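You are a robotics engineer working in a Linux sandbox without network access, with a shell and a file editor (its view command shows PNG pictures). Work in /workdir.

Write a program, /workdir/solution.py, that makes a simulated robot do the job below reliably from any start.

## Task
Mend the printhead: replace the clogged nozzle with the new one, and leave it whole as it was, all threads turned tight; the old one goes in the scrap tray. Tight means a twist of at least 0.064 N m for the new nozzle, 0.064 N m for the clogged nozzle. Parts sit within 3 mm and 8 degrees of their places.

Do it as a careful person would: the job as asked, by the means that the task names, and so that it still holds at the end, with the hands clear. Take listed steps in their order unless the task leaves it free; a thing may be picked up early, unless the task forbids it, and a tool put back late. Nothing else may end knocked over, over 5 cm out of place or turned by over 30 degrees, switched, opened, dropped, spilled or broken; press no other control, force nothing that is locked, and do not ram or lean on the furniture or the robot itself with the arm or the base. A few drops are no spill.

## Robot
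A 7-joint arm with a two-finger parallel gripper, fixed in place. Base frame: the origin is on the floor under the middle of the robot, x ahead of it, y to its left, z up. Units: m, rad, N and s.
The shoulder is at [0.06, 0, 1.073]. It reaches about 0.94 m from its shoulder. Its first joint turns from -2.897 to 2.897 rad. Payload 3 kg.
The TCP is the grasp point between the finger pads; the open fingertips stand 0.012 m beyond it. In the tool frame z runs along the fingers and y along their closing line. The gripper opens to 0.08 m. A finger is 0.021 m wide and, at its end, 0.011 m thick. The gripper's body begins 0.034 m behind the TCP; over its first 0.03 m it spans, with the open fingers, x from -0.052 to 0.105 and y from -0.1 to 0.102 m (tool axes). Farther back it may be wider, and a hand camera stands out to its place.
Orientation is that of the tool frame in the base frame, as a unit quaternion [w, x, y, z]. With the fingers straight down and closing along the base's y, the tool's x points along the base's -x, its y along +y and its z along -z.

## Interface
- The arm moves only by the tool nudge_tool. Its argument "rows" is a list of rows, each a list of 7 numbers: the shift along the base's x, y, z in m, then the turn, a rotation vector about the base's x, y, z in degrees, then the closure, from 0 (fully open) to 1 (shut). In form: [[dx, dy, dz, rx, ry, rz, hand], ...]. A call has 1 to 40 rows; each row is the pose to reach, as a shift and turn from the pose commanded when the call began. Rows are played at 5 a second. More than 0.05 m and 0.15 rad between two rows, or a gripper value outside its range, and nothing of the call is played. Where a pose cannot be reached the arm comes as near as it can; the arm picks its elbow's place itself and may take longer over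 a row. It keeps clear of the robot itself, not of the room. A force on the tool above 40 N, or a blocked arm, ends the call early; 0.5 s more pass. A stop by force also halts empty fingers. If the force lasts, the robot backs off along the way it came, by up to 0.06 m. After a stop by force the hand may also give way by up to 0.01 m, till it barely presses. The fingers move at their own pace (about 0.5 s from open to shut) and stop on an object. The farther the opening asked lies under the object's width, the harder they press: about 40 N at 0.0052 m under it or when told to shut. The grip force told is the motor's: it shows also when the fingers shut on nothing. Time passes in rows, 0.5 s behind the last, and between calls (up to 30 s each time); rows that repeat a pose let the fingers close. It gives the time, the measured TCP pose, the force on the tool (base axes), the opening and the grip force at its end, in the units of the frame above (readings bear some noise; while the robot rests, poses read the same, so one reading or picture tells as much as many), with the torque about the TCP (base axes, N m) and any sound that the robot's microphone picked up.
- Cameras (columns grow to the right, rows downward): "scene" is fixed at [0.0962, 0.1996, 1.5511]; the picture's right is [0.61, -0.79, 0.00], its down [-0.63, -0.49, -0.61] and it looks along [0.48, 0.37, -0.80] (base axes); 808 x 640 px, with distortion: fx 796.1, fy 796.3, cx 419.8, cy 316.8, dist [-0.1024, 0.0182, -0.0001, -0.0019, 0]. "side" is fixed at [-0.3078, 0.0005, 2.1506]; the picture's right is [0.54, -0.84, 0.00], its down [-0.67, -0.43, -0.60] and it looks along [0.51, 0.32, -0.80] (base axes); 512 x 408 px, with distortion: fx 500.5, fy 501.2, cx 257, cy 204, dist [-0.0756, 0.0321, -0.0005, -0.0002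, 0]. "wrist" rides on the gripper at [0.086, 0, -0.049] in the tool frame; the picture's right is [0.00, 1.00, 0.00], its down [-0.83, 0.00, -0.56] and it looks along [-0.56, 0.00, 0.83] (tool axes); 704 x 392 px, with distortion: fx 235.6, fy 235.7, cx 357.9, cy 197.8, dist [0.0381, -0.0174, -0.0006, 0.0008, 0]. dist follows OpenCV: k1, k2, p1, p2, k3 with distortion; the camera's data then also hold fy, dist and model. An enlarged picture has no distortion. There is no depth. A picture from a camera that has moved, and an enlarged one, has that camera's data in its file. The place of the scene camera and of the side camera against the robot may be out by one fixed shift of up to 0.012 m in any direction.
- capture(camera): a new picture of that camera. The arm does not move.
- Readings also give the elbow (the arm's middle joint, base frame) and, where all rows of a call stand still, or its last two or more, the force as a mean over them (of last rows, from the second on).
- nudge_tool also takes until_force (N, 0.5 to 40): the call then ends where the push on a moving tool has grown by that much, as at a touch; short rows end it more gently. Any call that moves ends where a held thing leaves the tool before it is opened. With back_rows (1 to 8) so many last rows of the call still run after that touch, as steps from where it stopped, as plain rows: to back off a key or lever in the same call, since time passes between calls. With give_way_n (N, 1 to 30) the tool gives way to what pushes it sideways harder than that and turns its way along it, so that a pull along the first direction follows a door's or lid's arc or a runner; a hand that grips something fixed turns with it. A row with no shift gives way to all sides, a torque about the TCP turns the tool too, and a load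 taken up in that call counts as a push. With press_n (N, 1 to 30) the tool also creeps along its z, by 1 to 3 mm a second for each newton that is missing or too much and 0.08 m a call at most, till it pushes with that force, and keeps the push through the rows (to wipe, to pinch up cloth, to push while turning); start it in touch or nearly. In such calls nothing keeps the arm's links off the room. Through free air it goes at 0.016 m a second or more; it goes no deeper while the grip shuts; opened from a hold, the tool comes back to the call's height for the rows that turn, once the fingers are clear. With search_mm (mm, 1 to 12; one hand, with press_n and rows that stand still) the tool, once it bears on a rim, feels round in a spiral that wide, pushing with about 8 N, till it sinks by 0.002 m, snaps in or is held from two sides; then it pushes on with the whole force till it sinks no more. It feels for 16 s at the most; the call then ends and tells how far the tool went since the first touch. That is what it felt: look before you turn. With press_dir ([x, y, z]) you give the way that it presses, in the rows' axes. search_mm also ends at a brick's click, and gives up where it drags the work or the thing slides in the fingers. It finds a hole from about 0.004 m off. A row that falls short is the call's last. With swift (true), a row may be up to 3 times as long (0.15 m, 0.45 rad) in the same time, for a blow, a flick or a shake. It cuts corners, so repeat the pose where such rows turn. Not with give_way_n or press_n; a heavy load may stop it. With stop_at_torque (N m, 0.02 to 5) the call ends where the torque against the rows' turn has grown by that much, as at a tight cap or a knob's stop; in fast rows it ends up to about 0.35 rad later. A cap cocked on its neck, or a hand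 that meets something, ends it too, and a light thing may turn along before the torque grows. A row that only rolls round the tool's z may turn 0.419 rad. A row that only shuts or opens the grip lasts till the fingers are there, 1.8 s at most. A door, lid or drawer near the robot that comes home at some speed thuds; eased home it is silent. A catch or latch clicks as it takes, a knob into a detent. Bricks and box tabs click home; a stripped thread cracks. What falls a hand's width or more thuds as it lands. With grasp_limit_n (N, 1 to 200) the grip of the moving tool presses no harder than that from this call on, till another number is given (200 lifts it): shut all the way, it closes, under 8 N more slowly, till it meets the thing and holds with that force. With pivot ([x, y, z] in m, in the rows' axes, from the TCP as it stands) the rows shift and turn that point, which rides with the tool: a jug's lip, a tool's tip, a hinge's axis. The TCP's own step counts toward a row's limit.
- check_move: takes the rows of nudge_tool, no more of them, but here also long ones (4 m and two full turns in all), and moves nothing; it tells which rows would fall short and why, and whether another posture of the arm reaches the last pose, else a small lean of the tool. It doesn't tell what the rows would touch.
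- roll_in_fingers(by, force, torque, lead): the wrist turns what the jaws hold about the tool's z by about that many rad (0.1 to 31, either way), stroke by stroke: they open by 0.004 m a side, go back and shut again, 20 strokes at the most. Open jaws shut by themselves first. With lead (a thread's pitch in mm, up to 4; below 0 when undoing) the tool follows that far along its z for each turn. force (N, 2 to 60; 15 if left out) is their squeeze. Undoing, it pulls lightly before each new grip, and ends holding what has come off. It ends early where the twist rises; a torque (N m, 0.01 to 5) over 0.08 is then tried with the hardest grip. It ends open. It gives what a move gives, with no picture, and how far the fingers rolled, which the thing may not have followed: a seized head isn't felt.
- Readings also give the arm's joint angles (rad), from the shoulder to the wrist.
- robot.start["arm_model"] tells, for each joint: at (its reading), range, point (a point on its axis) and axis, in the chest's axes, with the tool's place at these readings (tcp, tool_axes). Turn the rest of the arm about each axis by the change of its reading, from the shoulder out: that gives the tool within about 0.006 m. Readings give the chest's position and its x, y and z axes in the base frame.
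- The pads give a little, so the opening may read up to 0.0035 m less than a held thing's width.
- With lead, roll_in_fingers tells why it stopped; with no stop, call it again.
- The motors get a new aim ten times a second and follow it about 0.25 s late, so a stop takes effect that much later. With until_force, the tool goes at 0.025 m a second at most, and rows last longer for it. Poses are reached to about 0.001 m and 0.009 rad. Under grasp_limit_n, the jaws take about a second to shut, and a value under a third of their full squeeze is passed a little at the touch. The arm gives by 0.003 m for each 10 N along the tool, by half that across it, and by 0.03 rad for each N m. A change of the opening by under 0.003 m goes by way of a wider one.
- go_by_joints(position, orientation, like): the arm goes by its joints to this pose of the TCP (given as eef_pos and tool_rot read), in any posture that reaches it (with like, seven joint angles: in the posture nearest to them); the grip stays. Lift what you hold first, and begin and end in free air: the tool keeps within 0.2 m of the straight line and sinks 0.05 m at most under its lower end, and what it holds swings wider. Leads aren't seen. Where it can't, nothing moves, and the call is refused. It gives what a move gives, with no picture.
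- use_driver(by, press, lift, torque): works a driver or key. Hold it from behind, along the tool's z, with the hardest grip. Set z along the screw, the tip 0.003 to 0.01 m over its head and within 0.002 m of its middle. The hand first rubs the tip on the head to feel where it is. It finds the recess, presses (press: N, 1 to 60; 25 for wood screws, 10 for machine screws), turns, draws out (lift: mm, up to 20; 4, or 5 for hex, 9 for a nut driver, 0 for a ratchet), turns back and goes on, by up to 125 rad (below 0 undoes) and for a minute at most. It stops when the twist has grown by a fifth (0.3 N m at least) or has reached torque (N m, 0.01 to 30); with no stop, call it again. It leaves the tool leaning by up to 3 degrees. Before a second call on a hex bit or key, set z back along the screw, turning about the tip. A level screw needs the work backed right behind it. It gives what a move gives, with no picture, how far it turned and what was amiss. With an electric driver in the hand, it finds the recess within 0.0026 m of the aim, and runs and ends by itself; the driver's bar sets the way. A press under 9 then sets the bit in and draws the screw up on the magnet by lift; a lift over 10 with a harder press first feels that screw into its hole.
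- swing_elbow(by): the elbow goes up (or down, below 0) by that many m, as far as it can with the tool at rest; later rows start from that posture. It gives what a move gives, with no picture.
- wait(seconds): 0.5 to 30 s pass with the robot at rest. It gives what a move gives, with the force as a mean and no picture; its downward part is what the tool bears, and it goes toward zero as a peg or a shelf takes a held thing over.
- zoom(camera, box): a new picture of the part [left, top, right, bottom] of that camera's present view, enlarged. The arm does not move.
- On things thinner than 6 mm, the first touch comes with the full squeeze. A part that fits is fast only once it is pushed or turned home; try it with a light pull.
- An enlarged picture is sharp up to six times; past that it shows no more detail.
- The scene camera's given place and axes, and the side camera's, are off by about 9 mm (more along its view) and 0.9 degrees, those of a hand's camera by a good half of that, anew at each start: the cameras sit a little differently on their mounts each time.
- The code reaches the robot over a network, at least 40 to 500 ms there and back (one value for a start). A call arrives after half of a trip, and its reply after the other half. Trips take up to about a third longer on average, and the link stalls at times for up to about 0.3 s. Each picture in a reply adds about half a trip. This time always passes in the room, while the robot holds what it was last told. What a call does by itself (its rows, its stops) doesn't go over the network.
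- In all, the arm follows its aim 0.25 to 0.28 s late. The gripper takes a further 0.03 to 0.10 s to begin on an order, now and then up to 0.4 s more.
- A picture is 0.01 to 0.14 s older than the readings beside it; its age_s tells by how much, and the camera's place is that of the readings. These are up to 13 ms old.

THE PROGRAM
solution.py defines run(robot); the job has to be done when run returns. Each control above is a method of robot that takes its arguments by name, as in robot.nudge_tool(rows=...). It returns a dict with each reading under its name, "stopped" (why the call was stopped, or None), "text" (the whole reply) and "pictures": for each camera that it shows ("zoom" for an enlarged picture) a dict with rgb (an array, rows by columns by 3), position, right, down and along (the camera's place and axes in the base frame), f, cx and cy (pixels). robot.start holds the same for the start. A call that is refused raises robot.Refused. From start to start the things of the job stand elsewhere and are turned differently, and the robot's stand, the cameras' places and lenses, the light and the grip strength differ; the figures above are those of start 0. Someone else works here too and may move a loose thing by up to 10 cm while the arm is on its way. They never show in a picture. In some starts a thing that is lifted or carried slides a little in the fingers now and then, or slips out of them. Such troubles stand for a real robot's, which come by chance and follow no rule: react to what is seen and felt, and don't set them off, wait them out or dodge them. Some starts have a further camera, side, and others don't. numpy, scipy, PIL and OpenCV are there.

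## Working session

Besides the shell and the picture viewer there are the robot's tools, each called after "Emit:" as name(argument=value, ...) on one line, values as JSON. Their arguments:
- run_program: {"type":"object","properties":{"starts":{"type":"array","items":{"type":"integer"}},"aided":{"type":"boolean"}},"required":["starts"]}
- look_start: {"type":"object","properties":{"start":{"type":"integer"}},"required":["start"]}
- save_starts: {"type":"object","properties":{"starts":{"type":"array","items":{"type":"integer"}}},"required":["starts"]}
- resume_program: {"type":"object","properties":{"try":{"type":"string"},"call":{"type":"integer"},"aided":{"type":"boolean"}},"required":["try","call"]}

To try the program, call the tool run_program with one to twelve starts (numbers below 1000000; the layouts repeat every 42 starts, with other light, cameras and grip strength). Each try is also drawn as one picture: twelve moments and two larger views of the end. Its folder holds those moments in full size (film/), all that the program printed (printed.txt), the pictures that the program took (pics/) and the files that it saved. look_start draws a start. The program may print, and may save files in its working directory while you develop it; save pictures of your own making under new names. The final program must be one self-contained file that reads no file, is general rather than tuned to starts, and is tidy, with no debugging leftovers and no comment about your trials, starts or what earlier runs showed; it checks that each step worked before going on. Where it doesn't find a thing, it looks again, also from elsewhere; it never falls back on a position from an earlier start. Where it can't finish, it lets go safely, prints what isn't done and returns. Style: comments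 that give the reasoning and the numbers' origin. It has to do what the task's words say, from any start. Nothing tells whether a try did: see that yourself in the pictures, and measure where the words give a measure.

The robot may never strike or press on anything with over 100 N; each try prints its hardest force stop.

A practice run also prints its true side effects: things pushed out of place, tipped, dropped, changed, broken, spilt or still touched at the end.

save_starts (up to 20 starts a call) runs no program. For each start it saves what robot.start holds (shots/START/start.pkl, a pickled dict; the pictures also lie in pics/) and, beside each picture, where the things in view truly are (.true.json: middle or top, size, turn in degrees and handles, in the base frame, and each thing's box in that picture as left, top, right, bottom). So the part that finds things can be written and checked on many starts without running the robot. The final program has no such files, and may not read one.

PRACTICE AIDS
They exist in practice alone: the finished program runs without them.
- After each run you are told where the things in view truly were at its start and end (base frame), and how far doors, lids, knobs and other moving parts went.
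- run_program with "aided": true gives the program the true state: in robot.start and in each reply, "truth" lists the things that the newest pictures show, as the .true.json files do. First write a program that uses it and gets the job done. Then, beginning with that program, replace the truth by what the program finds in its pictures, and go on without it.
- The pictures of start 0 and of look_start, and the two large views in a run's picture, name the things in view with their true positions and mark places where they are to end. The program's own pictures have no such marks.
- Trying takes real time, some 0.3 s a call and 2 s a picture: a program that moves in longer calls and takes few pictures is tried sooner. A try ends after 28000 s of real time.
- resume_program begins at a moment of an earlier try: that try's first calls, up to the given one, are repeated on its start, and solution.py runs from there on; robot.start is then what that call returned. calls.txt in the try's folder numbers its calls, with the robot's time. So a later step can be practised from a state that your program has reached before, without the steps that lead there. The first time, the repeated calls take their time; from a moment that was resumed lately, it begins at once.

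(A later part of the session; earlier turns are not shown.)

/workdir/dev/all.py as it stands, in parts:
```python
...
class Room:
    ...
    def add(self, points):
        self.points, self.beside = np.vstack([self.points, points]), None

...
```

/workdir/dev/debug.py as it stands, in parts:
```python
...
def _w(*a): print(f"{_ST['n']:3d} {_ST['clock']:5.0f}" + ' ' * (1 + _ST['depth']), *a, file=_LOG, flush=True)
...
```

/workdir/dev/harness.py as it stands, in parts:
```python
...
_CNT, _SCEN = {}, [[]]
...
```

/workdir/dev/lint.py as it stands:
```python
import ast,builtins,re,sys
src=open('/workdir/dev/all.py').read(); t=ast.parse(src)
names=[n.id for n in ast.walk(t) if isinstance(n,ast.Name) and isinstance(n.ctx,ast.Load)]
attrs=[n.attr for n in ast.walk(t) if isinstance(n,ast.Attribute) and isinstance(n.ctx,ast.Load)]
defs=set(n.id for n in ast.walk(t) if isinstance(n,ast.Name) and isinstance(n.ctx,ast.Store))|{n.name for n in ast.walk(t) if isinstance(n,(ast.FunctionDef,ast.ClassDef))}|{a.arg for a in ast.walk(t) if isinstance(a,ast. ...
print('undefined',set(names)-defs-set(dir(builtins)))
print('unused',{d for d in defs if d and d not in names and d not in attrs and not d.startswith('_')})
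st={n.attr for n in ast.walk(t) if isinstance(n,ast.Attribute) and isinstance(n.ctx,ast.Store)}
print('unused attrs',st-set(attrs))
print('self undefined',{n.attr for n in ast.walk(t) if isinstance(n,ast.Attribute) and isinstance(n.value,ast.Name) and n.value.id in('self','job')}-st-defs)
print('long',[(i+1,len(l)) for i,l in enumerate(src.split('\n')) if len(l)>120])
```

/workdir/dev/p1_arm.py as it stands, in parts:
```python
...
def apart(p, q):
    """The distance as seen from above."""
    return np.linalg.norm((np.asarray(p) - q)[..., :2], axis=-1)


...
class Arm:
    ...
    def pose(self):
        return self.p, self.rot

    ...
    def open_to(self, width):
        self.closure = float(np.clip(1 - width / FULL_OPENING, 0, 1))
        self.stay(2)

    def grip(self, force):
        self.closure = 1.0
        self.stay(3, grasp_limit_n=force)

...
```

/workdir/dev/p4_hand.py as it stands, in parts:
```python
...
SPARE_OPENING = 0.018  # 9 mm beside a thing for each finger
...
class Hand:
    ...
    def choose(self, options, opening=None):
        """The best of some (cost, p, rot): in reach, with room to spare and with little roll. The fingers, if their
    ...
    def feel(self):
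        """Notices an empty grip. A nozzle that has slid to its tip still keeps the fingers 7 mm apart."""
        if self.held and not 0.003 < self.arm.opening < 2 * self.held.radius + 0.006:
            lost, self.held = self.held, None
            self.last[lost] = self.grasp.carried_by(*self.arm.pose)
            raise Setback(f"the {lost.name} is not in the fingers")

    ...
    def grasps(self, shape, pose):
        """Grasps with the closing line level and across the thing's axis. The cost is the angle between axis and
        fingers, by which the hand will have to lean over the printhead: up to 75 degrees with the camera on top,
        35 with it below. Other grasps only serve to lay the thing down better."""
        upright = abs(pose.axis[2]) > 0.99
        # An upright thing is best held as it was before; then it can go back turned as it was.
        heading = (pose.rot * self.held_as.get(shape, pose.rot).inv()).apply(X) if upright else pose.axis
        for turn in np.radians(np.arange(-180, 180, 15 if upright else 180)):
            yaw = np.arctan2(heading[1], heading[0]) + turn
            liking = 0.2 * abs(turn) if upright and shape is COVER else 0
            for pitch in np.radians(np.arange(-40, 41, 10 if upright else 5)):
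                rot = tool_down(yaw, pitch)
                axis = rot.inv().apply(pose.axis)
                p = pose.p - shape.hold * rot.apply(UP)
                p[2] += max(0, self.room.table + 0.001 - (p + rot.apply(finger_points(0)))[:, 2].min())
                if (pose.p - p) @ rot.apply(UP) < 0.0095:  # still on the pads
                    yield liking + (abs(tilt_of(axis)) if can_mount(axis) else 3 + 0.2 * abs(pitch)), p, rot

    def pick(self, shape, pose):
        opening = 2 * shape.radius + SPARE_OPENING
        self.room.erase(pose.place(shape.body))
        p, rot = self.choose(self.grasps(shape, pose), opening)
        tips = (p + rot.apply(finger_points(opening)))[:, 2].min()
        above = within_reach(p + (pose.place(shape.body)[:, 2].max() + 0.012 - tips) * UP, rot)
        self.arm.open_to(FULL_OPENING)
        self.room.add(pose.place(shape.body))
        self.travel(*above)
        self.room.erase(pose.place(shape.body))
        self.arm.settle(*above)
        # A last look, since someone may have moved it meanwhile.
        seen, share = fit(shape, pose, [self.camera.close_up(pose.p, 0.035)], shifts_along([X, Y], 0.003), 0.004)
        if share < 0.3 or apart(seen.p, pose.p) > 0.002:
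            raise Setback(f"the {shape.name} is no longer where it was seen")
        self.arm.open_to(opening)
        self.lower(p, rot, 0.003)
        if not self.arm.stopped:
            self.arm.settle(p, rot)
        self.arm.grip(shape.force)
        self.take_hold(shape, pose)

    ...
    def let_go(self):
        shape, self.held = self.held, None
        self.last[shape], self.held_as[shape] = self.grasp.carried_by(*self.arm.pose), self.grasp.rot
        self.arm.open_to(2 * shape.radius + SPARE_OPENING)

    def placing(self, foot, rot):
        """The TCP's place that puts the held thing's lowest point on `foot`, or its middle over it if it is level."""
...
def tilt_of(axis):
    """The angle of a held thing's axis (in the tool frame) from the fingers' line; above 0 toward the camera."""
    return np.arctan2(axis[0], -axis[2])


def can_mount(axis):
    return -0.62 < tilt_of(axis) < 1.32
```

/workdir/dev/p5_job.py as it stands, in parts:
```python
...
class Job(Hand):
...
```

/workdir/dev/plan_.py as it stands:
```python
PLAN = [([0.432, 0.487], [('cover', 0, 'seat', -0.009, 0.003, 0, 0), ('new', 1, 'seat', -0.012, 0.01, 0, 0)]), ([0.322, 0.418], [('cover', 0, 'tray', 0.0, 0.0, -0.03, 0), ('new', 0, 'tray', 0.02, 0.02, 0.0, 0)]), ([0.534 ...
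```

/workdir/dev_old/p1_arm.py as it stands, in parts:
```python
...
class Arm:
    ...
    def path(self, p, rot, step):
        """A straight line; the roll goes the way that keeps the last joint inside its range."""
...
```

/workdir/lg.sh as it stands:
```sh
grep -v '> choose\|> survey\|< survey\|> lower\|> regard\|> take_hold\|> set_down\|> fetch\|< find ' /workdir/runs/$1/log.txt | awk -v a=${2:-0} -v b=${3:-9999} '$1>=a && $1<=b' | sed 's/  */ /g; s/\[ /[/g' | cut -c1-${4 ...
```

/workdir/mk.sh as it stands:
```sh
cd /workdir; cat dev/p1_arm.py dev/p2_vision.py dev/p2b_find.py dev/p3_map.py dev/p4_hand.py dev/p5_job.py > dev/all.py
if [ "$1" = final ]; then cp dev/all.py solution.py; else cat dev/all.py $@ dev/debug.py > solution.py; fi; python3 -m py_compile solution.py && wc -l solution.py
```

```bash
cd /workdir; cat dev/debug.py; cat dev/mv.py
```

```text
# ---- development logging only
import pickle as _pk, time as _tm, functools as _ft, traceback as _tb
np.set_printoptions(suppress=True, precision=4, linewidth=200)
_LOG = open('log.txt', 'w'); _ST = dict(n=0, clock=0, truth={}, depth=0, dump=0)
def _w(*a): print(f"{_ST['n']:3d} {_ST['clock']:5.0f}" + ' ' * (1 + _ST['depth']), *a, file=_LOG, flush=True)
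def _f(x):
    if isinstance(x, Pose): return f"P({np.round(x.p*1e3,1)} ax{np.round(x.axis,3)})"
    if isinstance(x, Shape): return x.name
    if isinstance(x, Rotation): return f"z{np.round(x.apply(UP),2)}x{np.round(x.apply(X),2)}"
    if isinstance(x, np.ndarray): return str(np.round(x*1e3,1)) if x.size < 4 else 'arr'
    if isinstance(x, (tuple, list)) and len(x) == 2 and isinstance(x[1], Rotation): return '(' + ', '.join(map(_f, x)) + ')'
    if isinstance(x, list): return f'[{len(x)}]'
    if isinstance(x, float): return f'{x:.4f}'
    if isinstance(x, Tray): return 'Tray' + _f(x.pose.p)
    return str(x)[:40] if isinstance(x, (int, str, bool, type(None), np.bool_)) else '_'
def _wrap(owner, name):
    g = getattr(owner, name)
    @_ft.wraps(g)
    def h(*a, **k):
        _w('>', name, *[_f(x) for x in a[1:]]); _ST['depth'] += 1
        try:
            r = g(*a, **k)
        except Exception as e:
            _ST['depth'] -= 1; _w('!', name, repr(e)[:150]); raise
        _ST['depth'] -= 1
        if r is not None: _w('<', name, _f(r))
        if name in ('regard', 'take_hold'): _w('grasp', _f(a[0].grasp), 'tilt', round(np.degrees(tilt_of(a[0].grasp.axis)), 1), 'world', _f(a[0].grasp.carried_by(*a[0].arm.pose)), _tr(a[0].held))
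        if name in ('inspect', 'locate'): _w('truth', _tr(a[1]))
        return r
    setattr(owner, name, h)
def _tr(shape):
    t = _ST['truth'].get({'cover': 'heater cover'}.get(shape.name, shape.name)) if shape else None
    return t and (t['centre'], 'tilt', t.get('tilt'), 'yaw', t.get('yaw'))
for _n in 'find_printhead calibrate locate reach_over mount lift_off take_cover_off unscrew find_tray scrap_old fit_new tighten put_cover_on choose survey inspect find regard pick take_hold set_down park lower'.split():
    if hasattr(Job, _n): _wrap(Job, _n)
_choose = Job.choose
def _c(self, *a, **k):
    try: return _choose(self, *a, **k)
    except Setback:
        np.save(f"room{_ST['n']:03d}.npy", self.room.points); raise
Job.choose = _c
_update = Room.update
def _u(self, views):
    _update(self, views); np.savez_compressed(f"map{_ST['n']:03d}.npz", points=np.float32(self.points), free=np.float32(self.free), middle=self.middle)
Room.update = _u
_fit = fit
def fit(shape, pose, views, basis, reach=0.006, lens=None):
    r = _fit(shape, pose, views, basis, reach, lens); _w('fit', shape.name, len(views), _f(r[0]), round(r[1], 2))
    if not views[0].__dict__.get('dumped'):
        views[0].dumped = True; _ST['dump'] += 1
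        _pk.dump(dict(shape=shape.name, guess=(pose.p, pose.rot.as_quat()), got=(r[0].p, r[0].rot.as_quat()), truth=_tr(shape), shift=views[0].lens.shift, grey=views[0].lens.grey, gain=views[0].lens.gain,
                      tool=_ST['tool'], views=[{k: (np.uint8(x.clip(0, 255)) if k == 'rgb' else x) for k, x in v.__dict__.items() if k not in ('lens', 'masks')} for v in views]), open(f"fit{_ST['n']:03d}.pkl", 'wb'))
    return r
class _Spy:
    def __init__(self, robot): self._r = robot; self.start = robot.start; self.Refused = robot.Refused
    def __getattr__(self, name):
        def call(**k):
            r = getattr(self._r, name)(**k); _ST['n'] += 1; _ST['clock'] = r.get('clock', _ST['clock'])
            if 'eef_pos' in r: _ST['tool'] = (r['eef_pos'], r['tool_rot'], r['opening'])
            for t in r.get('truth') or []:
                if 'centre' in t:
                    o = _ST['truth'].get(t['name'])
                    if o and (np.linalg.norm(np.subtract(o['centre'], t['centre'])) > 0.0025 or abs(o.get('tilt', 0) - t.get('tilt', 0)) > 10): _w('~', t['name'], o['centre'], '->', t['centre'], 'tilt', t.get('tilt'))
                    _ST['truth'][t['name']] = t
            if abs((r.get('joint angles') or [0]*3)[2]) > 0.75 and name != 'check_move' and _ST.get('q') != round(r['joint angles'][2], 1): _ST['q'] = round(r['joint angles'][2], 1); _w('J', r['joint angles'])
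            extra = {a: b for a, b in k.items() if a != 'rows'}
            if name in ('nudge_tool', 'roll_in_fingers') and (extra or r['stopped'] or r.get('heard')) or name in ('swing_elbow', 'go_by_joints') or r.get('out of reach, approached as far as the arm can') or name == 'check_move' and r.get('would fall short'):
                _w('.', name[:5], extra, '->', r.get('eef_pos'), 'F', r.get('contact_force'), 'op', r.get('opening'), r.get('fingers rolled', ''), r.get('strokes', ''), r.get('heard', ''), '|', str(r['stopped'] or '')[:60] or str(r.get('would fall short') or r.get('out of reach, approached as far as the arm can') or '')[:90], r.get('joint angles') if name != 'nudge_tool' else '')
            return r
        return call
_run = run
def run(robot):
    try: _run(_Spy(robot))
    except Exception: _w(_tb.format_exc()); print(_tb.format_exc()[-600:])
import numpy as np, cv2, sys, glob
def show(pts,seat,w=600,scale=1000):
    im=np.zeros((w,w,3),np.uint8); o=np.argsort(pts[:,2]); pts=pts[o]
    h=np.clip((pts[:,2]-0.74)/0.3,0,1)**0.5; c=cv2.applyColorMap(np.uint8(h*255)[None],cv2.COLORMAP_JET)[0]
    for q,k in zip(pts,c): cv2.circle(im,(int(w/2-(q[1]-seat[1])*scale),int(w/2-(q[0]-seat[0])*scale)),1,[int(x) for x in k],-1)
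    cv2.circle(im,(w//2,w//2),17,(255,255,255),1); return im
run=sys.argv[1]; seat=np.load(sorted(glob.glob(f'/workdir/runs/{run}/map*.npz'))[-1])['middle']; ims=[]
for n in sys.argv[2:]:
    d=np.load(f'/workdir/runs/{run}/{n}'+('.npz' if n.startswith('map') else '.npy')); im=show(d['points'] if n.startswith('map') else d,seat)
    cv2.putText(im,n,(5,20),0,0.6,(255,255,255),1); ims.append(im)
ims+=[ims[0]*0]*(len(ims)%2 if len(ims)>1 else 0)
cv2.imwrite('/workdir/c.png',np.vstack([np.hstack(ims[i:i+2]) for i in range(0,len(ims),2)]))
```

```bash
cd /workdir; sh lg.sh 029_start7 160 260 200; ls runs/029_start7 | grep room | head -4; python3 dev/mv.py 029_start7 map182 room200 map221 room227
```

```text
160 344 ~ new nozzle [0.432, 0.487, 0.81] -> [0.528, 0.456, 0.864] tilt 0
162 345 ~ new nozzle [0.528, 0.455, 0.864] -> [0.516, 0.454, 0.864] tilt 0
163 347 ~ new nozzle [0.516, 0.454, 0.864] -> [0.462, 0.497, 0.748] tilt 90
164 350 HARNESS dropped new nozzle [516. 454.5 875.3]
164 350 ! regard Setback('the new nozzle is not in the fingers')
164 350 ! mount Setback('the new nozzle is not in the fingers')
164 350 ! fit_new Setback('the new nozzle is not in the fingers')
166 353 . nudge {'until_force': 15} -> [0.5162, 0.4546, 0.9155] F [-0.3, 0.1, 0.4] op 0.0342 | 
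167 354 . swing {'by': 0.4} -> [0.5164, 0.455, 0.9161] F [-0.9, -0.1, 0.4] op 0.0342 | row 1 [1.112, 0.494, -0.361, 1.834, 0.225, 0.853, -0.147]
167 354 > fit_new
167 354 > locate new nozzle
172 361 fit new nozzle 2 P([529.9 455.7 825.9] ax[0. 0. 1.]) 0.0
172 361 > find new nozzle
182 370 > inspect new nozzle [531.5 416. 762.2]
188 389 fit new nozzle 3 P([527. 412.6 753.3] ax[0.814 0.453 0.363]) 0.07
188 389 fit new nozzle 3 P([539.4 412.5 755.2] ax[-0.878 0.476 0.05 ]) 0.08
188 389 fit new nozzle 3 P([528.1 413. 753.5] ax[0.833 0.41 0.372]) 0.07
188 389 truth ([0.462, 0.497, 0.748], 'tilt', 90, 'yaw', 171.0)
188 389 > inspect new nozzle [511.9 406.5 785. ]
194 400 fit new nozzle 3 P([516.7 396.9 802.8] ax[-0.777 0.269 -0.569]) 0.0
194 400 fit new nozzle 3 P([512.5 422. 764.4] ax[0.902 -0.403 -0.157]) 0.05
194 400 fit new nozzle 3 P([510.1 401.7 798. ] ax[0.642 -0.764 0.056]) 0.03
194 400 truth ([0.462, 0.497, 0.748], 'tilt', 90, 'yaw', 171.0)
194 400 > inspect new nozzle [460.7 490. 748.1]
200 411 fit new nozzle 3 P([460.6 491.1 748.5] ax[-0.154 -0.988 -0.019]) 0.87
200 411 fit new nozzle 3 P([460.6 491.1 748.5] ax[-0.154 -0.988 -0.018]) 0.87
200 411 fit new nozzle 3 P([460.5 490.7 748.5] ax[-0.133 0.731 0.669]) 0.33
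200 411 < inspect P([460.6 491.1 748.5] ax[-0.154 -0.988 -0.018])
200 411 truth ([0.462, 0.497, 0.748], 'tilt', 90, 'yaw', 171.0)
200 411 < locate P([460.6 491.1 748.5] ax[-0.154 -0.988 -0.018])
200 411 truth ([0.462, 0.497, 0.748], 'tilt', 90, 'yaw', 171.0)
200 411 > pick new nozzle P([460.6 491.1 748.5] ax[-0.154 -0.988 -0.018])
200 411 ! choose NoRoom('the hand has no room there')
200 411 ! pick NoRoom('the hand has no room there')
200 411 ! fit_new NoRoom('the hand has no room there')
202 416 . nudge {'until_force': 15} -> [0.4607, 0.4903, 0.8948] F [0.3, -0.1, 0.4] op 0.0801 | 
211 425 > fit_new
211 425 > locate new nozzle
211 425 > find new nozzle
221 442 > inspect new nozzle [460.8 490.1 747.2]
227 464 fit new nozzle 3 P([460.6 491. 748.6] ax[-0.158 -0.987 -0.013]) 0.88
227 464 fit new nozzle 3 P([460.6 491. 748.6] ax[-0.158 -0.987 -0.013]) 0.88
227 464 fit new nozzle 3 P([460.7 491.3 747.9] ax[-0.156 0.67 0.726]) 0.34
227 464 < inspect P([460.6 491. 748.6] ax[-0.158 -0.987 -0.013])
227 464 truth ([0.462, 0.497, 0.748], 'tilt', 90, 'yaw', 171.0)
227 464 < locate P([460.6 491. 748.6] ax[-0.158 -0.987 -0.013])
227 464 truth ([0.462, 0.497, 0.748], 'tilt', 90, 'yaw', 171.0)
227 464 > pick new nozzle P([460.6 491. 748.6] ax[-0.158 -0.987 -0.013])
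227 464 ! choose NoRoom('the hand has no room there')
227 464 ! pick NoRoom('the hand has no room there')
227 464 ! fit_new NoRoom('the hand has no room there')
229 469 . nudge {'until_force': 15} -> [0.4611, 0.4897, 0.8948] F [0.9, -0.4, -0.1] op 0.0801 | 
230 470 . swing {'by': 0.4} -> [0.4606, 0.4895, 0.8949] F [-0.1, 0.2, 0.4] op 0.0801 | row 1 [0.986, 0.471, -0.11, 1.894, 0.075, 0.78, 1.524]
239 480 > fit_new
239 480 > locate new nozzle
239 480 > find new nozzle
249 497 > inspect new nozzle [460.7 489.9 748. ]
255 518 fit new nozzle 3 P([460.5 491. 748.5] ax[-0.156 -0.988 -0.011]) 0.89
255 518 fit new nozzle 3 P([460.5 491. 748.5] ax[-0.156 -0.988 -0.01 ]) 0.89
255 518 fit new nozzle 3 P([460.5 491. 748.3] ax[-0.144 0.709 0.69 ]) 0.32
255 518 < inspect P([460.5 491. 748.5] ax[-0.156 -0.988 -0.011])
255 518 truth ([0.462, 0.497, 0.748], 'tilt', 90, 'yaw', 171.0)
255 518 < locate P([460.5 491. 748.5] ax[-0.156 -0.988 -0.011])
255 518 truth ([0.462, 0.497, 0.748], 'tilt', 90, 'yaw', 171.0)
255 518 > pick new nozzle P([460.5 491. 748.5] ax[-0.156 -0.988 -0.011])
255 518 ! choose NoRoom('the hand has no room there')
255 518 ! pick NoRoom('the hand has no room there')
255 518 ! fit_new NoRoom('the hand has no room there')
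257 523 . nudge {'until_force': 15} -> [0.4604, 0.4907, 0.8943] F [0.7, -0.1, -0.3] op 0.0801 | 
room200.npy
room227.npy
room255.npy
room282.npy
```

View /workdir/runs/029_start7/film.png

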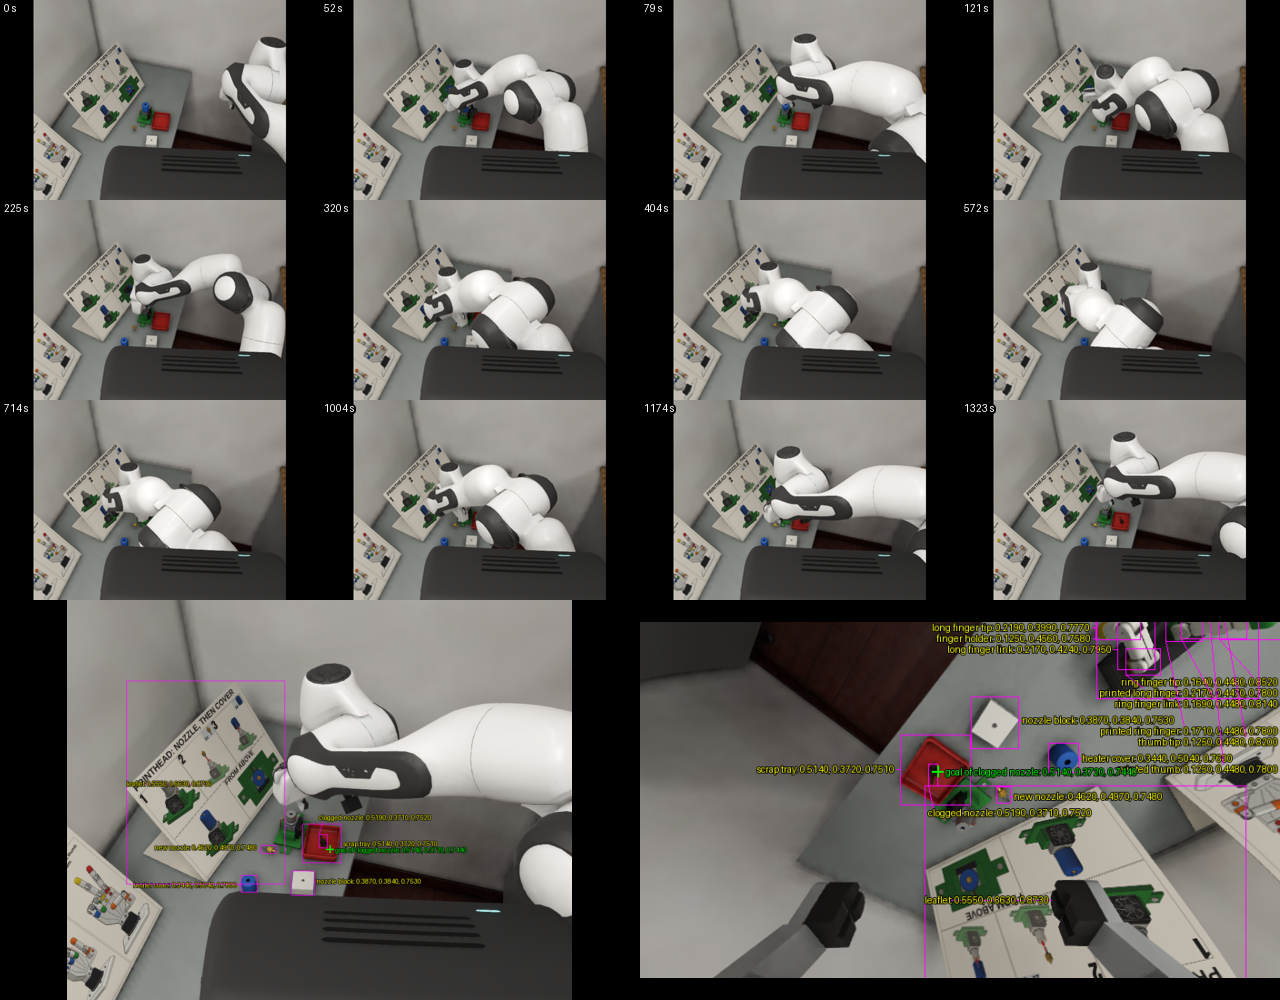

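```bash
cd /workdir; sh lg.sh 029_start12 0 9999 190 | sed -n '/HARNESS dropped new/,$p' | head -70; ls runs/029_start12 | grep fit | tail -12
```

```text
154 354 HARNESS dropped new nozzle [342.1 683.1 821.2]
154 354 ! regard Setback('the new nozzle is not in the fingers')
154 354 ! fit_new Setback('the new nozzle is not in the fingers')
156 358 . nudge {'until_force': 15} -> [0.3428, 0.6817, 0.8606] F [-0.6, 0.2, 0.3] op 0.034 | 
157 359 . swing {'by': 0.4} -> [0.3435, 0.6816, 0.8611] F [0.1, -0.2, -0.6] op 0.034 | row 1 [1.346, 0.85, -0.23, 1.353, 0.211, 0.962, 1.332]
157 359 > fit_new
157 359 > locate new nozzle
157 359 > find new nozzle
167 370 > inspect new nozzle [306.6 631.5 764.7]
173 391 fit new nozzle 3 P([305.6 632. 772.5] ax[-0.092 -0.195 0.977]) 0.4
173 391 fit new nozzle 3 P([306.4 633.6 759.4] ax[0.172 -0.07 0.983]) 0.26
173 391 fit new nozzle 3 P([305.5 632. 772.5] ax[-0.115 -0.197 0.974]) 0.42
173 391 truth ([0.306, 0.633, 0.764], 'tilt', 169, 'yaw', 13.0)
173 391 > inspect new nozzle [124.9 545.4 776.7]
179 404 fit new nozzle 3 P([119.3 551.7 780.3] ax[0.393 -0.882 -0.261]) 0.27
179 404 fit new nozzle 3 P([118.7 544.3 779.2] ax[0.411 0.893 -0.183]) 0.23
179 404 fit new nozzle 3 P([118.3 544.4 778.3] ax[0.456 0.888 -0.065]) 0.24
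179 404 truth ([0.306, 0.633, 0.764], 'tilt', 169, 'yaw', 13.0)
179 404 > inspect new nozzle [114.9 550.4 753. ]
185 417 fit new nozzle 3 P([119.4 548. 774.3] ax[-0.768 0.521 0.371]) 0.18
185 417 fit new nozzle 3 P([111.1 551.4 764.7] ax[0.723 -0.626 0.291]) 0.19
185 417 fit new nozzle 3 P([114.2 548.3 770.5] ax[0.076 0.967 0.243]) 0.16
185 417 truth ([0.306, 0.633, 0.764], 'tilt', 169, 'yaw', 13.0)
194 427 > inspect new nozzle [306.2 631.7 764.7]
200 449 fit new nozzle 3 P([305.5 632.2 772.4] ax[-0.132 -0.172 0.976]) 0.4
200 449 fit new nozzle 3 P([308.2 633.1 760.6] ax[-0.44 0.123 0.89 ]) 0.27
200 449 fit new nozzle 3 P([305.5 632.1 772.4] ax[-0.139 -0.182 0.973]) 0.41
200 449 truth ([0.306, 0.633, 0.764], 'tilt', 169, 'yaw', 13.0)
209 460 > inspect new nozzle [306.4 631.3 765.7]
215 481 fit new nozzle 3 P([305.3 632.2 772.5] ax[-0.139 -0.183 0.973]) 0.41
215 481 fit new nozzle 3 P([308. 633.2 760.8] ax[-0.443 0.115 0.889]) 0.29
215 481 fit new nozzle 3 P([307.4 635.1 760.5] ax[-0.209 -0.441 0.873]) 0.29
215 481 truth ([0.306, 0.633, 0.764], 'tilt', 169, 'yaw', 13.0)
215 481 > inspect new nozzle [125.8 546.4 779.8]
221 496 fit new nozzle 3 P([110.7 550.9 768.8] ax[0.722 -0.689 -0.065]) 0.16
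221 496 fit new nozzle 3 P([118.6 548.1 776.7] ax[-0.78 0.557 0.286]) 0.17
221 496 fit new nozzle 3 P([117. 548.4 777.3] ax[-0.055 -0.944 0.326]) 0.17
221 496 truth ([0.306, 0.633, 0.764], 'tilt', 169, 'yaw', 13.0)
230 510 > inspect new nozzle [306.6 633.3 760.2]
236 531 fit new nozzle 3 P([307.8 635.1 760.1] ax[-0.195 -0.399 0.896]) 0.31
236 531 fit new nozzle 3 P([307.6 635.3 760.2] ax[-0.175 -0.422 0.889]) 0.31
236 531 fit new nozzle 3 P([308.8 631.3 764.6] ax[-0.508 0.754 -0.417]) 0.19
236 531 truth ([0.306, 0.633, 0.764], 'tilt', 169, 'yaw', 13.0)
236 531 > inspect new nozzle [426.5 577.8 794.3]
242 544 fit new nozzle 3 P([425.8 576.1 780.1] ax[0.124 0.155 0.98 ]) 0.0
242 544 fit new nozzle 3 P([425.5 576.1 781.4] ax[0.736 -0.313 0.601]) 0.03
242 544 fit new nozzle 3 P([424. 579.5 803.6] ax[-0.284 -0.954 0.092]) 0.0
242 544 truth ([0.306, 0.633, 0.764], 'tilt', 169, 'yaw', 13.0)
251 555 > inspect new nozzle [306.4 632.5 763.1]
257 575 fit new nozzle 3 P([305.7 632. 772.4] ax[-0.09 -0.254 0.963]) 0.41
257 575 fit new nozzle 3 P([308.4 633.1 760.7] ax[-0.455 0.141 0.879]) 0.27
257 575 fit new nozzle 3 P([307.1 635.6 760.8] ax[-0.147 -0.496 0.856]) 0.3
257 575 truth ([0.306, 0.633, 0.764], 'tilt', 169, 'yaw', 13.0)
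257 575 > inspect new nozzle [122.1 493.3 754.8]
263 586 fit new nozzle 3 P([122.9 497.7 756.2] ax[-0.711 -0.568 0.414]) 0.22
263 586 fit new nozzle 3 P([121.5 496.2 758.8] ax[0.03 -0.449 0.893]) 0.33
263 586 fit new nozzle 3 P([120.3 496.8 757.8] ax[0.989 0.107 0.103]) 0.25
263 586 truth ([0.306, 0.633, 0.764], 'tilt', 169, 'yaw', 13.0)
263 586 > inspect new nozzle [26.8 537.1 781.3]
269 602 fit new nozzle 3 P([29.2 538.6 776. ] ax[-0.868 0.065 0.492]) 0.0
269 602 fit new nozzle 3 P([24. 536.9 777.7] ax[0.737 0.137 0.662]) 0.0
269 602 fit new nozzle 3 P([26.1 539.1 788.2] ax[-0.045 -0.998 0.049]) 0.0
269 602 truth ([0.306, 0.633, 0.764], 'tilt', 169, 'yaw', 13.0)
269 602 ! find GiveUp("the new nozzle can't be found")
269 602 ! locate GiveUp("the new nozzle can't be found")
269 602 ! fit_new GiveUp("the new nozzle can't be found")
270 607 J [2.065, -0.194, -1.045, 2.229, -0.197, 1.018, 0.148]
fit142.pkl
fit173.pkl
fit179.pkl
fit185.pkl
fit200.pkl
fit215.pkl
fit221.pkl
fit236.pkl
fit242.pkl
fit257.pkl
fit263.pkl
fit269.pkl
```

View /workdir/runs/029_start12/film.png

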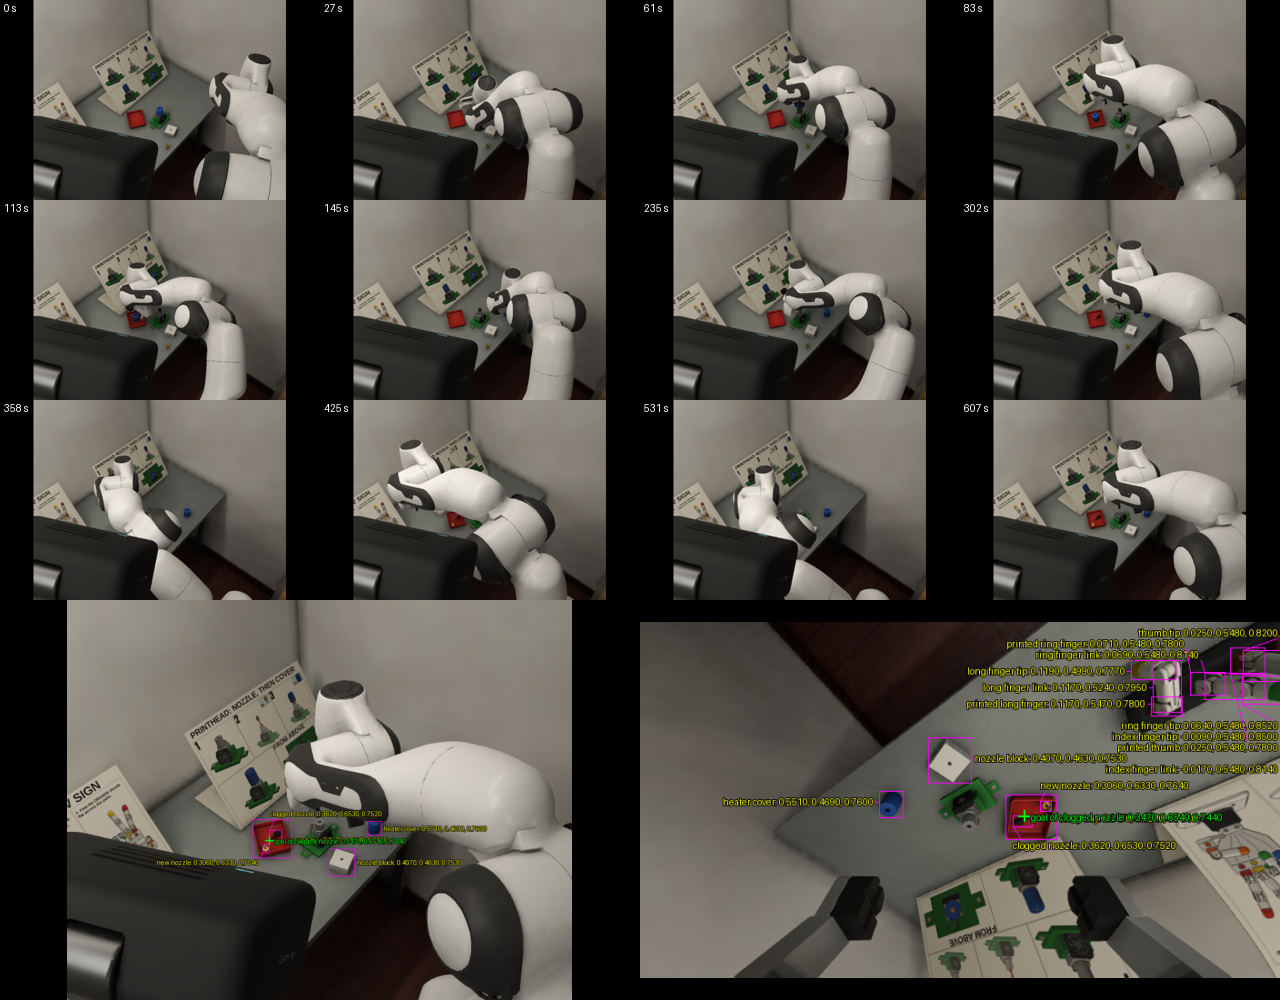

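```bash
cd /workdir; cat dev/ed.py; cat > /tmp/e1.py <<'EOF'
exec(open('/workdir/dev/ed.py').read())
f='p4_hand.py'
import os
f = f if os.path.exists(f) else '/workdir/dev/p4_hand.py'
s=open('/workdir/dev/p4_hand.py').read()
def rep(a,b):
    global s
    assert s.count(a)==1,(s.count(a),a)
    s=s.replace(a,b)
rep('''        """Notices an empty grip. A nozzle that has slid to its tip still keeps the fingers 7 mm apart."""
        if self.held and not 0.003 < self.arm.opening < 2 * self.held.radius + 0.006:''',
'''        """Notices an empty grip. A nozzle that has slid to its tip still keeps the fingers 7 mm apart; held
        askew, a thing is up to half as wide again."""
        if self.held and not 0.003 < self.arm.opening < 3 * self.held.radius:''')
rep('''        """Grasps with the closing line level and across the thing's axis. The cost is the angle between axis and
        fingers, by which the hand will have to lean over the printhead: up to 75 degrees with the camera on top,
        35 with it below. Other grasps only serve to lay the thing down better."""''',
'''        """Grasps with the closing line level. The cost is the angle between axis and fingers, by which the hand
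        will have to lean over the printhead. Grasps that are too steep for that, or askew because something
        stands in the hand's way, only serve to lay the thing down better."""''')
rep('''        for turn in np.radians(np.arange(-180, 180, 15 if upright else 180)):
''','''        for turn in np.radians(range(-180, 180, 15) if upright else np.add.outer([-180, 0], range(-40, 41, 20)).ravel()):
''')
rep('''                    yield liking + (abs(tilt_of(axis)) if can_mount(axis) else 3 + 0.2 * abs(pitch)), p, rot
''','''                    cost = abs(tilt_of(axis)) if can_mount(axis) else 3 + 0.2 * abs(pitch) + abs(axis[1])
                    yield liking + cost, p, rot
''')
rep('''        p, rot = self.choose(self.grasps(shape, pose), opening)
''','''        p, rot = self.choose(self.grasps(shape, pose), opening)
        opening += 1.5 * shape.radius * abs(pose.axis @ rot.apply(Y))  # askew, it is wider
''')
rep('''        self.arm.open_to(2 * shape.radius + SPARE_OPENING)

    def placing''','''        self.arm.open_to(max(self.arm.opening, 2 * shape.radius) + SPARE_OPENING)

    def placing''')
rep('''def can_mount(axis):
    return -0.62 < tilt_of(axis) < 1.32''','''def can_mount(axis):
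    """Over the printhead the hand has room to lean by 75 degrees with the camera on top, by 35 with it below."""
    return -0.62 < tilt_of(axis) < 1.32 and abs(axis[1]) < 0.2''')
open('/workdir/dev/p4_hand.py','w').write(s)
EOF
python3 /tmp/e1.py; sh mk.sh; python3 dev/lint.py; cat dev/plan.py
```

```text
def sub(f,a,b):
    f='/workdir/dev/'+f; s=open(f).read(); assert a in s,(f,a); open(f,'w').write(s.replace(a,b))
def cut(f,a,b,new):
    f='/workdir/dev/'+f; s=open(f).read(); i=s.index(a); j=s.index(b,i) if b else len(s); open(f,'w').write(s[:i]+new+s[j:])
1589 solution.py
undefined set()
unused {'run'}
unused attrs set()
self undefined set()
long [(800, 125), (814, 129), (1037, 121), (1112, 122), (1125, 126)]
import sys,json,glob
def new(n):
    for f in glob.glob(f'/workdir/shots/{n}/**/*.true.json',recursive=True):
        d=json.load(open(f)); d=d if isinstance(d,list) else next(v for v in d.values() if isinstance(v,list))
        for t in d:
            if t['name']=='new nozzle': return t['centre'][:2]
P=eval(sys.argv[1]); open('/workdir/dev/plan_.py','w').write('PLAN = '+repr([(new(n),s) for n,s in P.items()])+'\n')
```

```bash
cd /workdir; cat > dev/harness2.py <<'EOF'

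_grasps = Job.grasps
_SK = {}
def _g(self, shape, pose):
    all_ = list(_grasps(self, shape, pose))
    if abs(pose.axis[2]) < 0.5 and _CNT.get(shape.name) and not _CNT.get('skew' + shape.name):
        _CNT['skew' + shape.name] = 1; _w('HARNESS skew only')
        return [g for g in all_ if abs(pose.axis @ g[2].apply(Y)) > 0.5]
    return all_
Job.grasps = _g
EOF
python3 dev/plan.py "{7:[('new',1,'seat',-0.06,0.05,0,0.5)], 2:[('cover',0,'seat',-0.1,0.0,0.0,0.7),('new',0,'here',0,0,0,0.5)]}"; sh mk.sh dev/plan_.py dev/harness.py dev/harness2.py
```

```text
1627 solution.py
```

Emit:
run_program(starts=[7,2], aided=true)

```text
start 7: the program ran to its end; ended at 1238 s after 647 calls; force stops 0; side effects: none; picture: runs/030_start7/film.png
truly, at the start (base frame, m): new nozzle middle [0.432, 0.487, 0.76], turned 177.0 degrees; heater cover middle [0.53, 0.456, 0.818], turned 0.0 degrees; scrap tray top [0.514, 0.371, 0.744], turned -173.0 degrees
truly, at the end (base frame, m): new nozzle middle [0.5, 0.513, 0.748], turned 85.0 degrees; heater cover middle [0.344, 0.505, 0.76], turned 16.0 degrees; clogged nozzle middle [0.517, 0.37, 0.752], turned 37.0 degrees; scrap tray top [0.514, 0.371, 0.744], turned -173.0 degrees; nozzle block middle [0.387, 0.384, 0.753], turned 12.0 degrees; scrap tray middle [0.514, 0.371, 0.751], turned -173.0 degrees; long finger link middle [0.217, 0.424, 0.795], turned to 85.0 degrees (shut 0.0, open 95.0); ring finger tip middle [0.164, 0.448, 0.852], turned to 0.0 degrees (shut 0.0, open 95.0); long finger tip middle [0.219, 0.399, 0.777], turned to 85.0 degrees (shut 0.0, open 95.0); printed long finger middle [0.217, 0.447, 0.78], turned 0.0 degrees; ring finger link middle [0.169, 0.448, 0.814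], turned to 0.0 degrees (shut 0.0, open 95.0); printed ring finger middle [0.171, 0.448, 0.78], turned 0.0 degrees; thumb tip middle [0.125, 0.448, 0.82], turned to 0.0 degrees (shut 0.0, open 95.0); printed thumb middle [0.125, 0.448, 0.78], turned 0.0 degrees; leaflet middle [0.555, 0.663, 0.873], turned -11.0 degrees; finger holder middle [0.125, 0.456, 0.758], turned 0.0 degrees
truly, parts that move: ring finger tip turns from 0 (shut) to 95 (open) degrees: 0 at the start, 0 to 0 on the way, 0 at the end; long finger link turns from 0 (shut) to 95 (open) degrees: 85 at the start, 85 to 85 on the way, 85 at the end; long finger tip turns from 0 (shut) to 95 (open) degrees: 85 at the start, 85 to 85 on the way, 85 at the end; ring finger link turns from 0 (shut) to 95 (open) degrees: 0 at the start, 0 to 0 on the way, 0 at the end; thumb tip turns from 0 (shut) to 95 (open) degrees: 0 at the start, 0 to 0 on the way, 0 at the end; index finger tip turns from 0 (shut) to 95 (open) degrees: 0 at the start, 0 to 0 on the way, 0 at the end; index finger link turns from 0 (shut) to 95 (open) degrees: 0 at the start, 0 to 0 on the way, 0 at the end
[('new', 1, 'seat', -0.06, 0.05, 0, 0.5)]
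Trying again: the new nozzle is not in the fingers.
Trying again: the hand has no room there.
Trying again: the hand has no room there.
Trying again: the hand has no room there.
Trying again: the hand has no room there.
Trying again: the hand has no room there.
Trying again: the hand has no room there.
Trying again: the hand has no room there.
Trying again: the hand has no room there.
Trying again: the hand has no room there.
Trying again: the hand has no room there.
Trying again: the hand has no room there.
Trying again: the hand has no room there.
Trying again: the hand has no room there.
Trying again: the hand has no room there.
Trying again: the hand has no room there.
Trying again: the hand has no room there.
Trying again: the hand has no room there.
Trying again: the hand has no room there.
Stopped, because it did not work in 20 attempts. Not done: screw the new nozzle in tight; put the cover back on.

start 2: the program ran to its end; ended at 775 s after 337 calls; force stops 0; side effects: none; picture: runs/030_start2/film.png
truly, at the start (base frame, m): new nozzle middle [0.402, 0.504, 0.76], turned -37.0 degrees; heater cover middle [0.63, 0.556, 0.818], turned 0.0 degrees; clogged nozzle middle [0.63, 0.556, 0.821], turned 0.0 degrees; scrap tray top [0.533, 0.639, 0.744], turned 6.0 degrees; ring finger tip middle [0.264, 0.548, 0.852], turned to 0.0 degrees (shut 0.0, open 95.0); long finger tip middle [0.319, 0.499, 0.777], turned to 85.0 degrees (shut 0.0, open 95.0); long finger link middle [0.317, 0.524, 0.795], turned to 85.0 degrees (shut 0.0, open 95.0); ring finger link middle [0.269, 0.548, 0.814], turned to 0.0 degrees (shut 0.0, open 95.0); nozzle block middle [0.557, 0.456, 0.753], turned 10.0 degrees; printed long finger middle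 [0.317, 0.547, 0.78], turned 0.0 degrees; index finger tip middle [0.191, 0.548, 0.85], turned to 0.0 degrees (shut 0.0, open 95.0); thumb tip middle [0.225, 0.548, 0.82], turned to 0.0 degrees (shut 0.0, open 95.0); printed ring finger middle [0.271, 0.548, 0.78], turned 0.0 degrees; index finger link middle [0.183, 0.548, 0.814], turned to 0.0 degrees (shut 0.0, open 95.0); printed thumb middle [0.225, 0.548, 0.78], turned 0.0 degrees
truly, at the end (base frame, m): new nozzle middle [0.63, 0.556, 0.821], turned -34.0 degrees; heater cover middle [0.63, 0.556, 0.818], turned -142.0 degrees; clogged nozzle middle [0.535, 0.628, 0.752], turned -175.0 degrees; scrap tray top [0.533, 0.64, 0.744], turned 6.0 degrees; nozzle block middle [0.562, 0.454, 0.753], turned 9.0 degrees; long finger link middle [0.317, 0.524, 0.795], turned to 85.0 degrees (shut 0.0, open 95.0); ring finger tip middle [0.264, 0.548, 0.852], turned to 0.0 degrees (shut 0.0, open 95.0); long finger tip middle [0.319, 0.499, 0.777], turned to 85.0 degrees (shut 0.0, open 95.0); printed long finger middle [0.317, 0.547, 0.78], turned 0.0 degrees; ring finger link middle [0.269, 0.548, 0.814], turned to 0.0 degrees (shut 0.0, open 95.0); scrap tray middle [0.533, 0.64, 0.751], turned 6.0 degrees; printed ring finger middle [0.271, 0.548, 0.78], turned 0.0 degrees; thumb tip middle [0.225, 0.548, 0.82], turned to 0.0 degrees (shut 0.0, open 95.0); index finger tip middle [0.191, 0.548, 0.85], turned to 0.0 degrees (shut 0.0, open 95.0); printed thumb middle [0.225, 0.548, 0.78], turned 0.0 degrees; index finger link middle [0.183, 0.548, 0.814], turned to 0.0 degrees (shut 0.0, open 95.0)
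truly, parts that move: ring finger tip turns from 0 (shut) to 95 (open) degrees: 0 at the start, 0 to 0 on the way, 0 at the end; long finger tip turns from 0 (shut) to 95 (open) degrees: 85 at the start, 85 to 85 on the way, 85 at the end; long finger link turns from 0 (shut) to 95 (open) degrees: 85 at the start, 85 to 85 on the way, 85 at the end; ring finger link turns from 0 (shut) to 95 (open) degrees: 0 at the start, 0 to 0 on the way, 0 at the end; index finger tip turns from 0 (shut) to 95 (open) degrees: 0 at the start, 0 to 0 on the way, 0 at the end; thumb tip turns from 0 (shut) to 95 (open) degrees: 0 at the start, 0 to 0 on the way, 0 at the end; index finger link turns from 0 (shut) to 95 (open) degrees: 0 at the start, 0 to 0 on the way, 0 at the end; little finger link turns from 0 (shut) to 95 (open) degrees: 85 at the start, 85 to 85 on the way, 85 at the end
[('cover', 0, 'seat', -0.1, 0.0, 0.0, 0.7), ('new', 0, 'here', 0, 0, 0, 0.5)]
Trying again: the cover is not in the fingers.
Trying again: the new nozzle is not in the fingers.
Trying again: the hand met something on its way down.
The printhead is mended.
```

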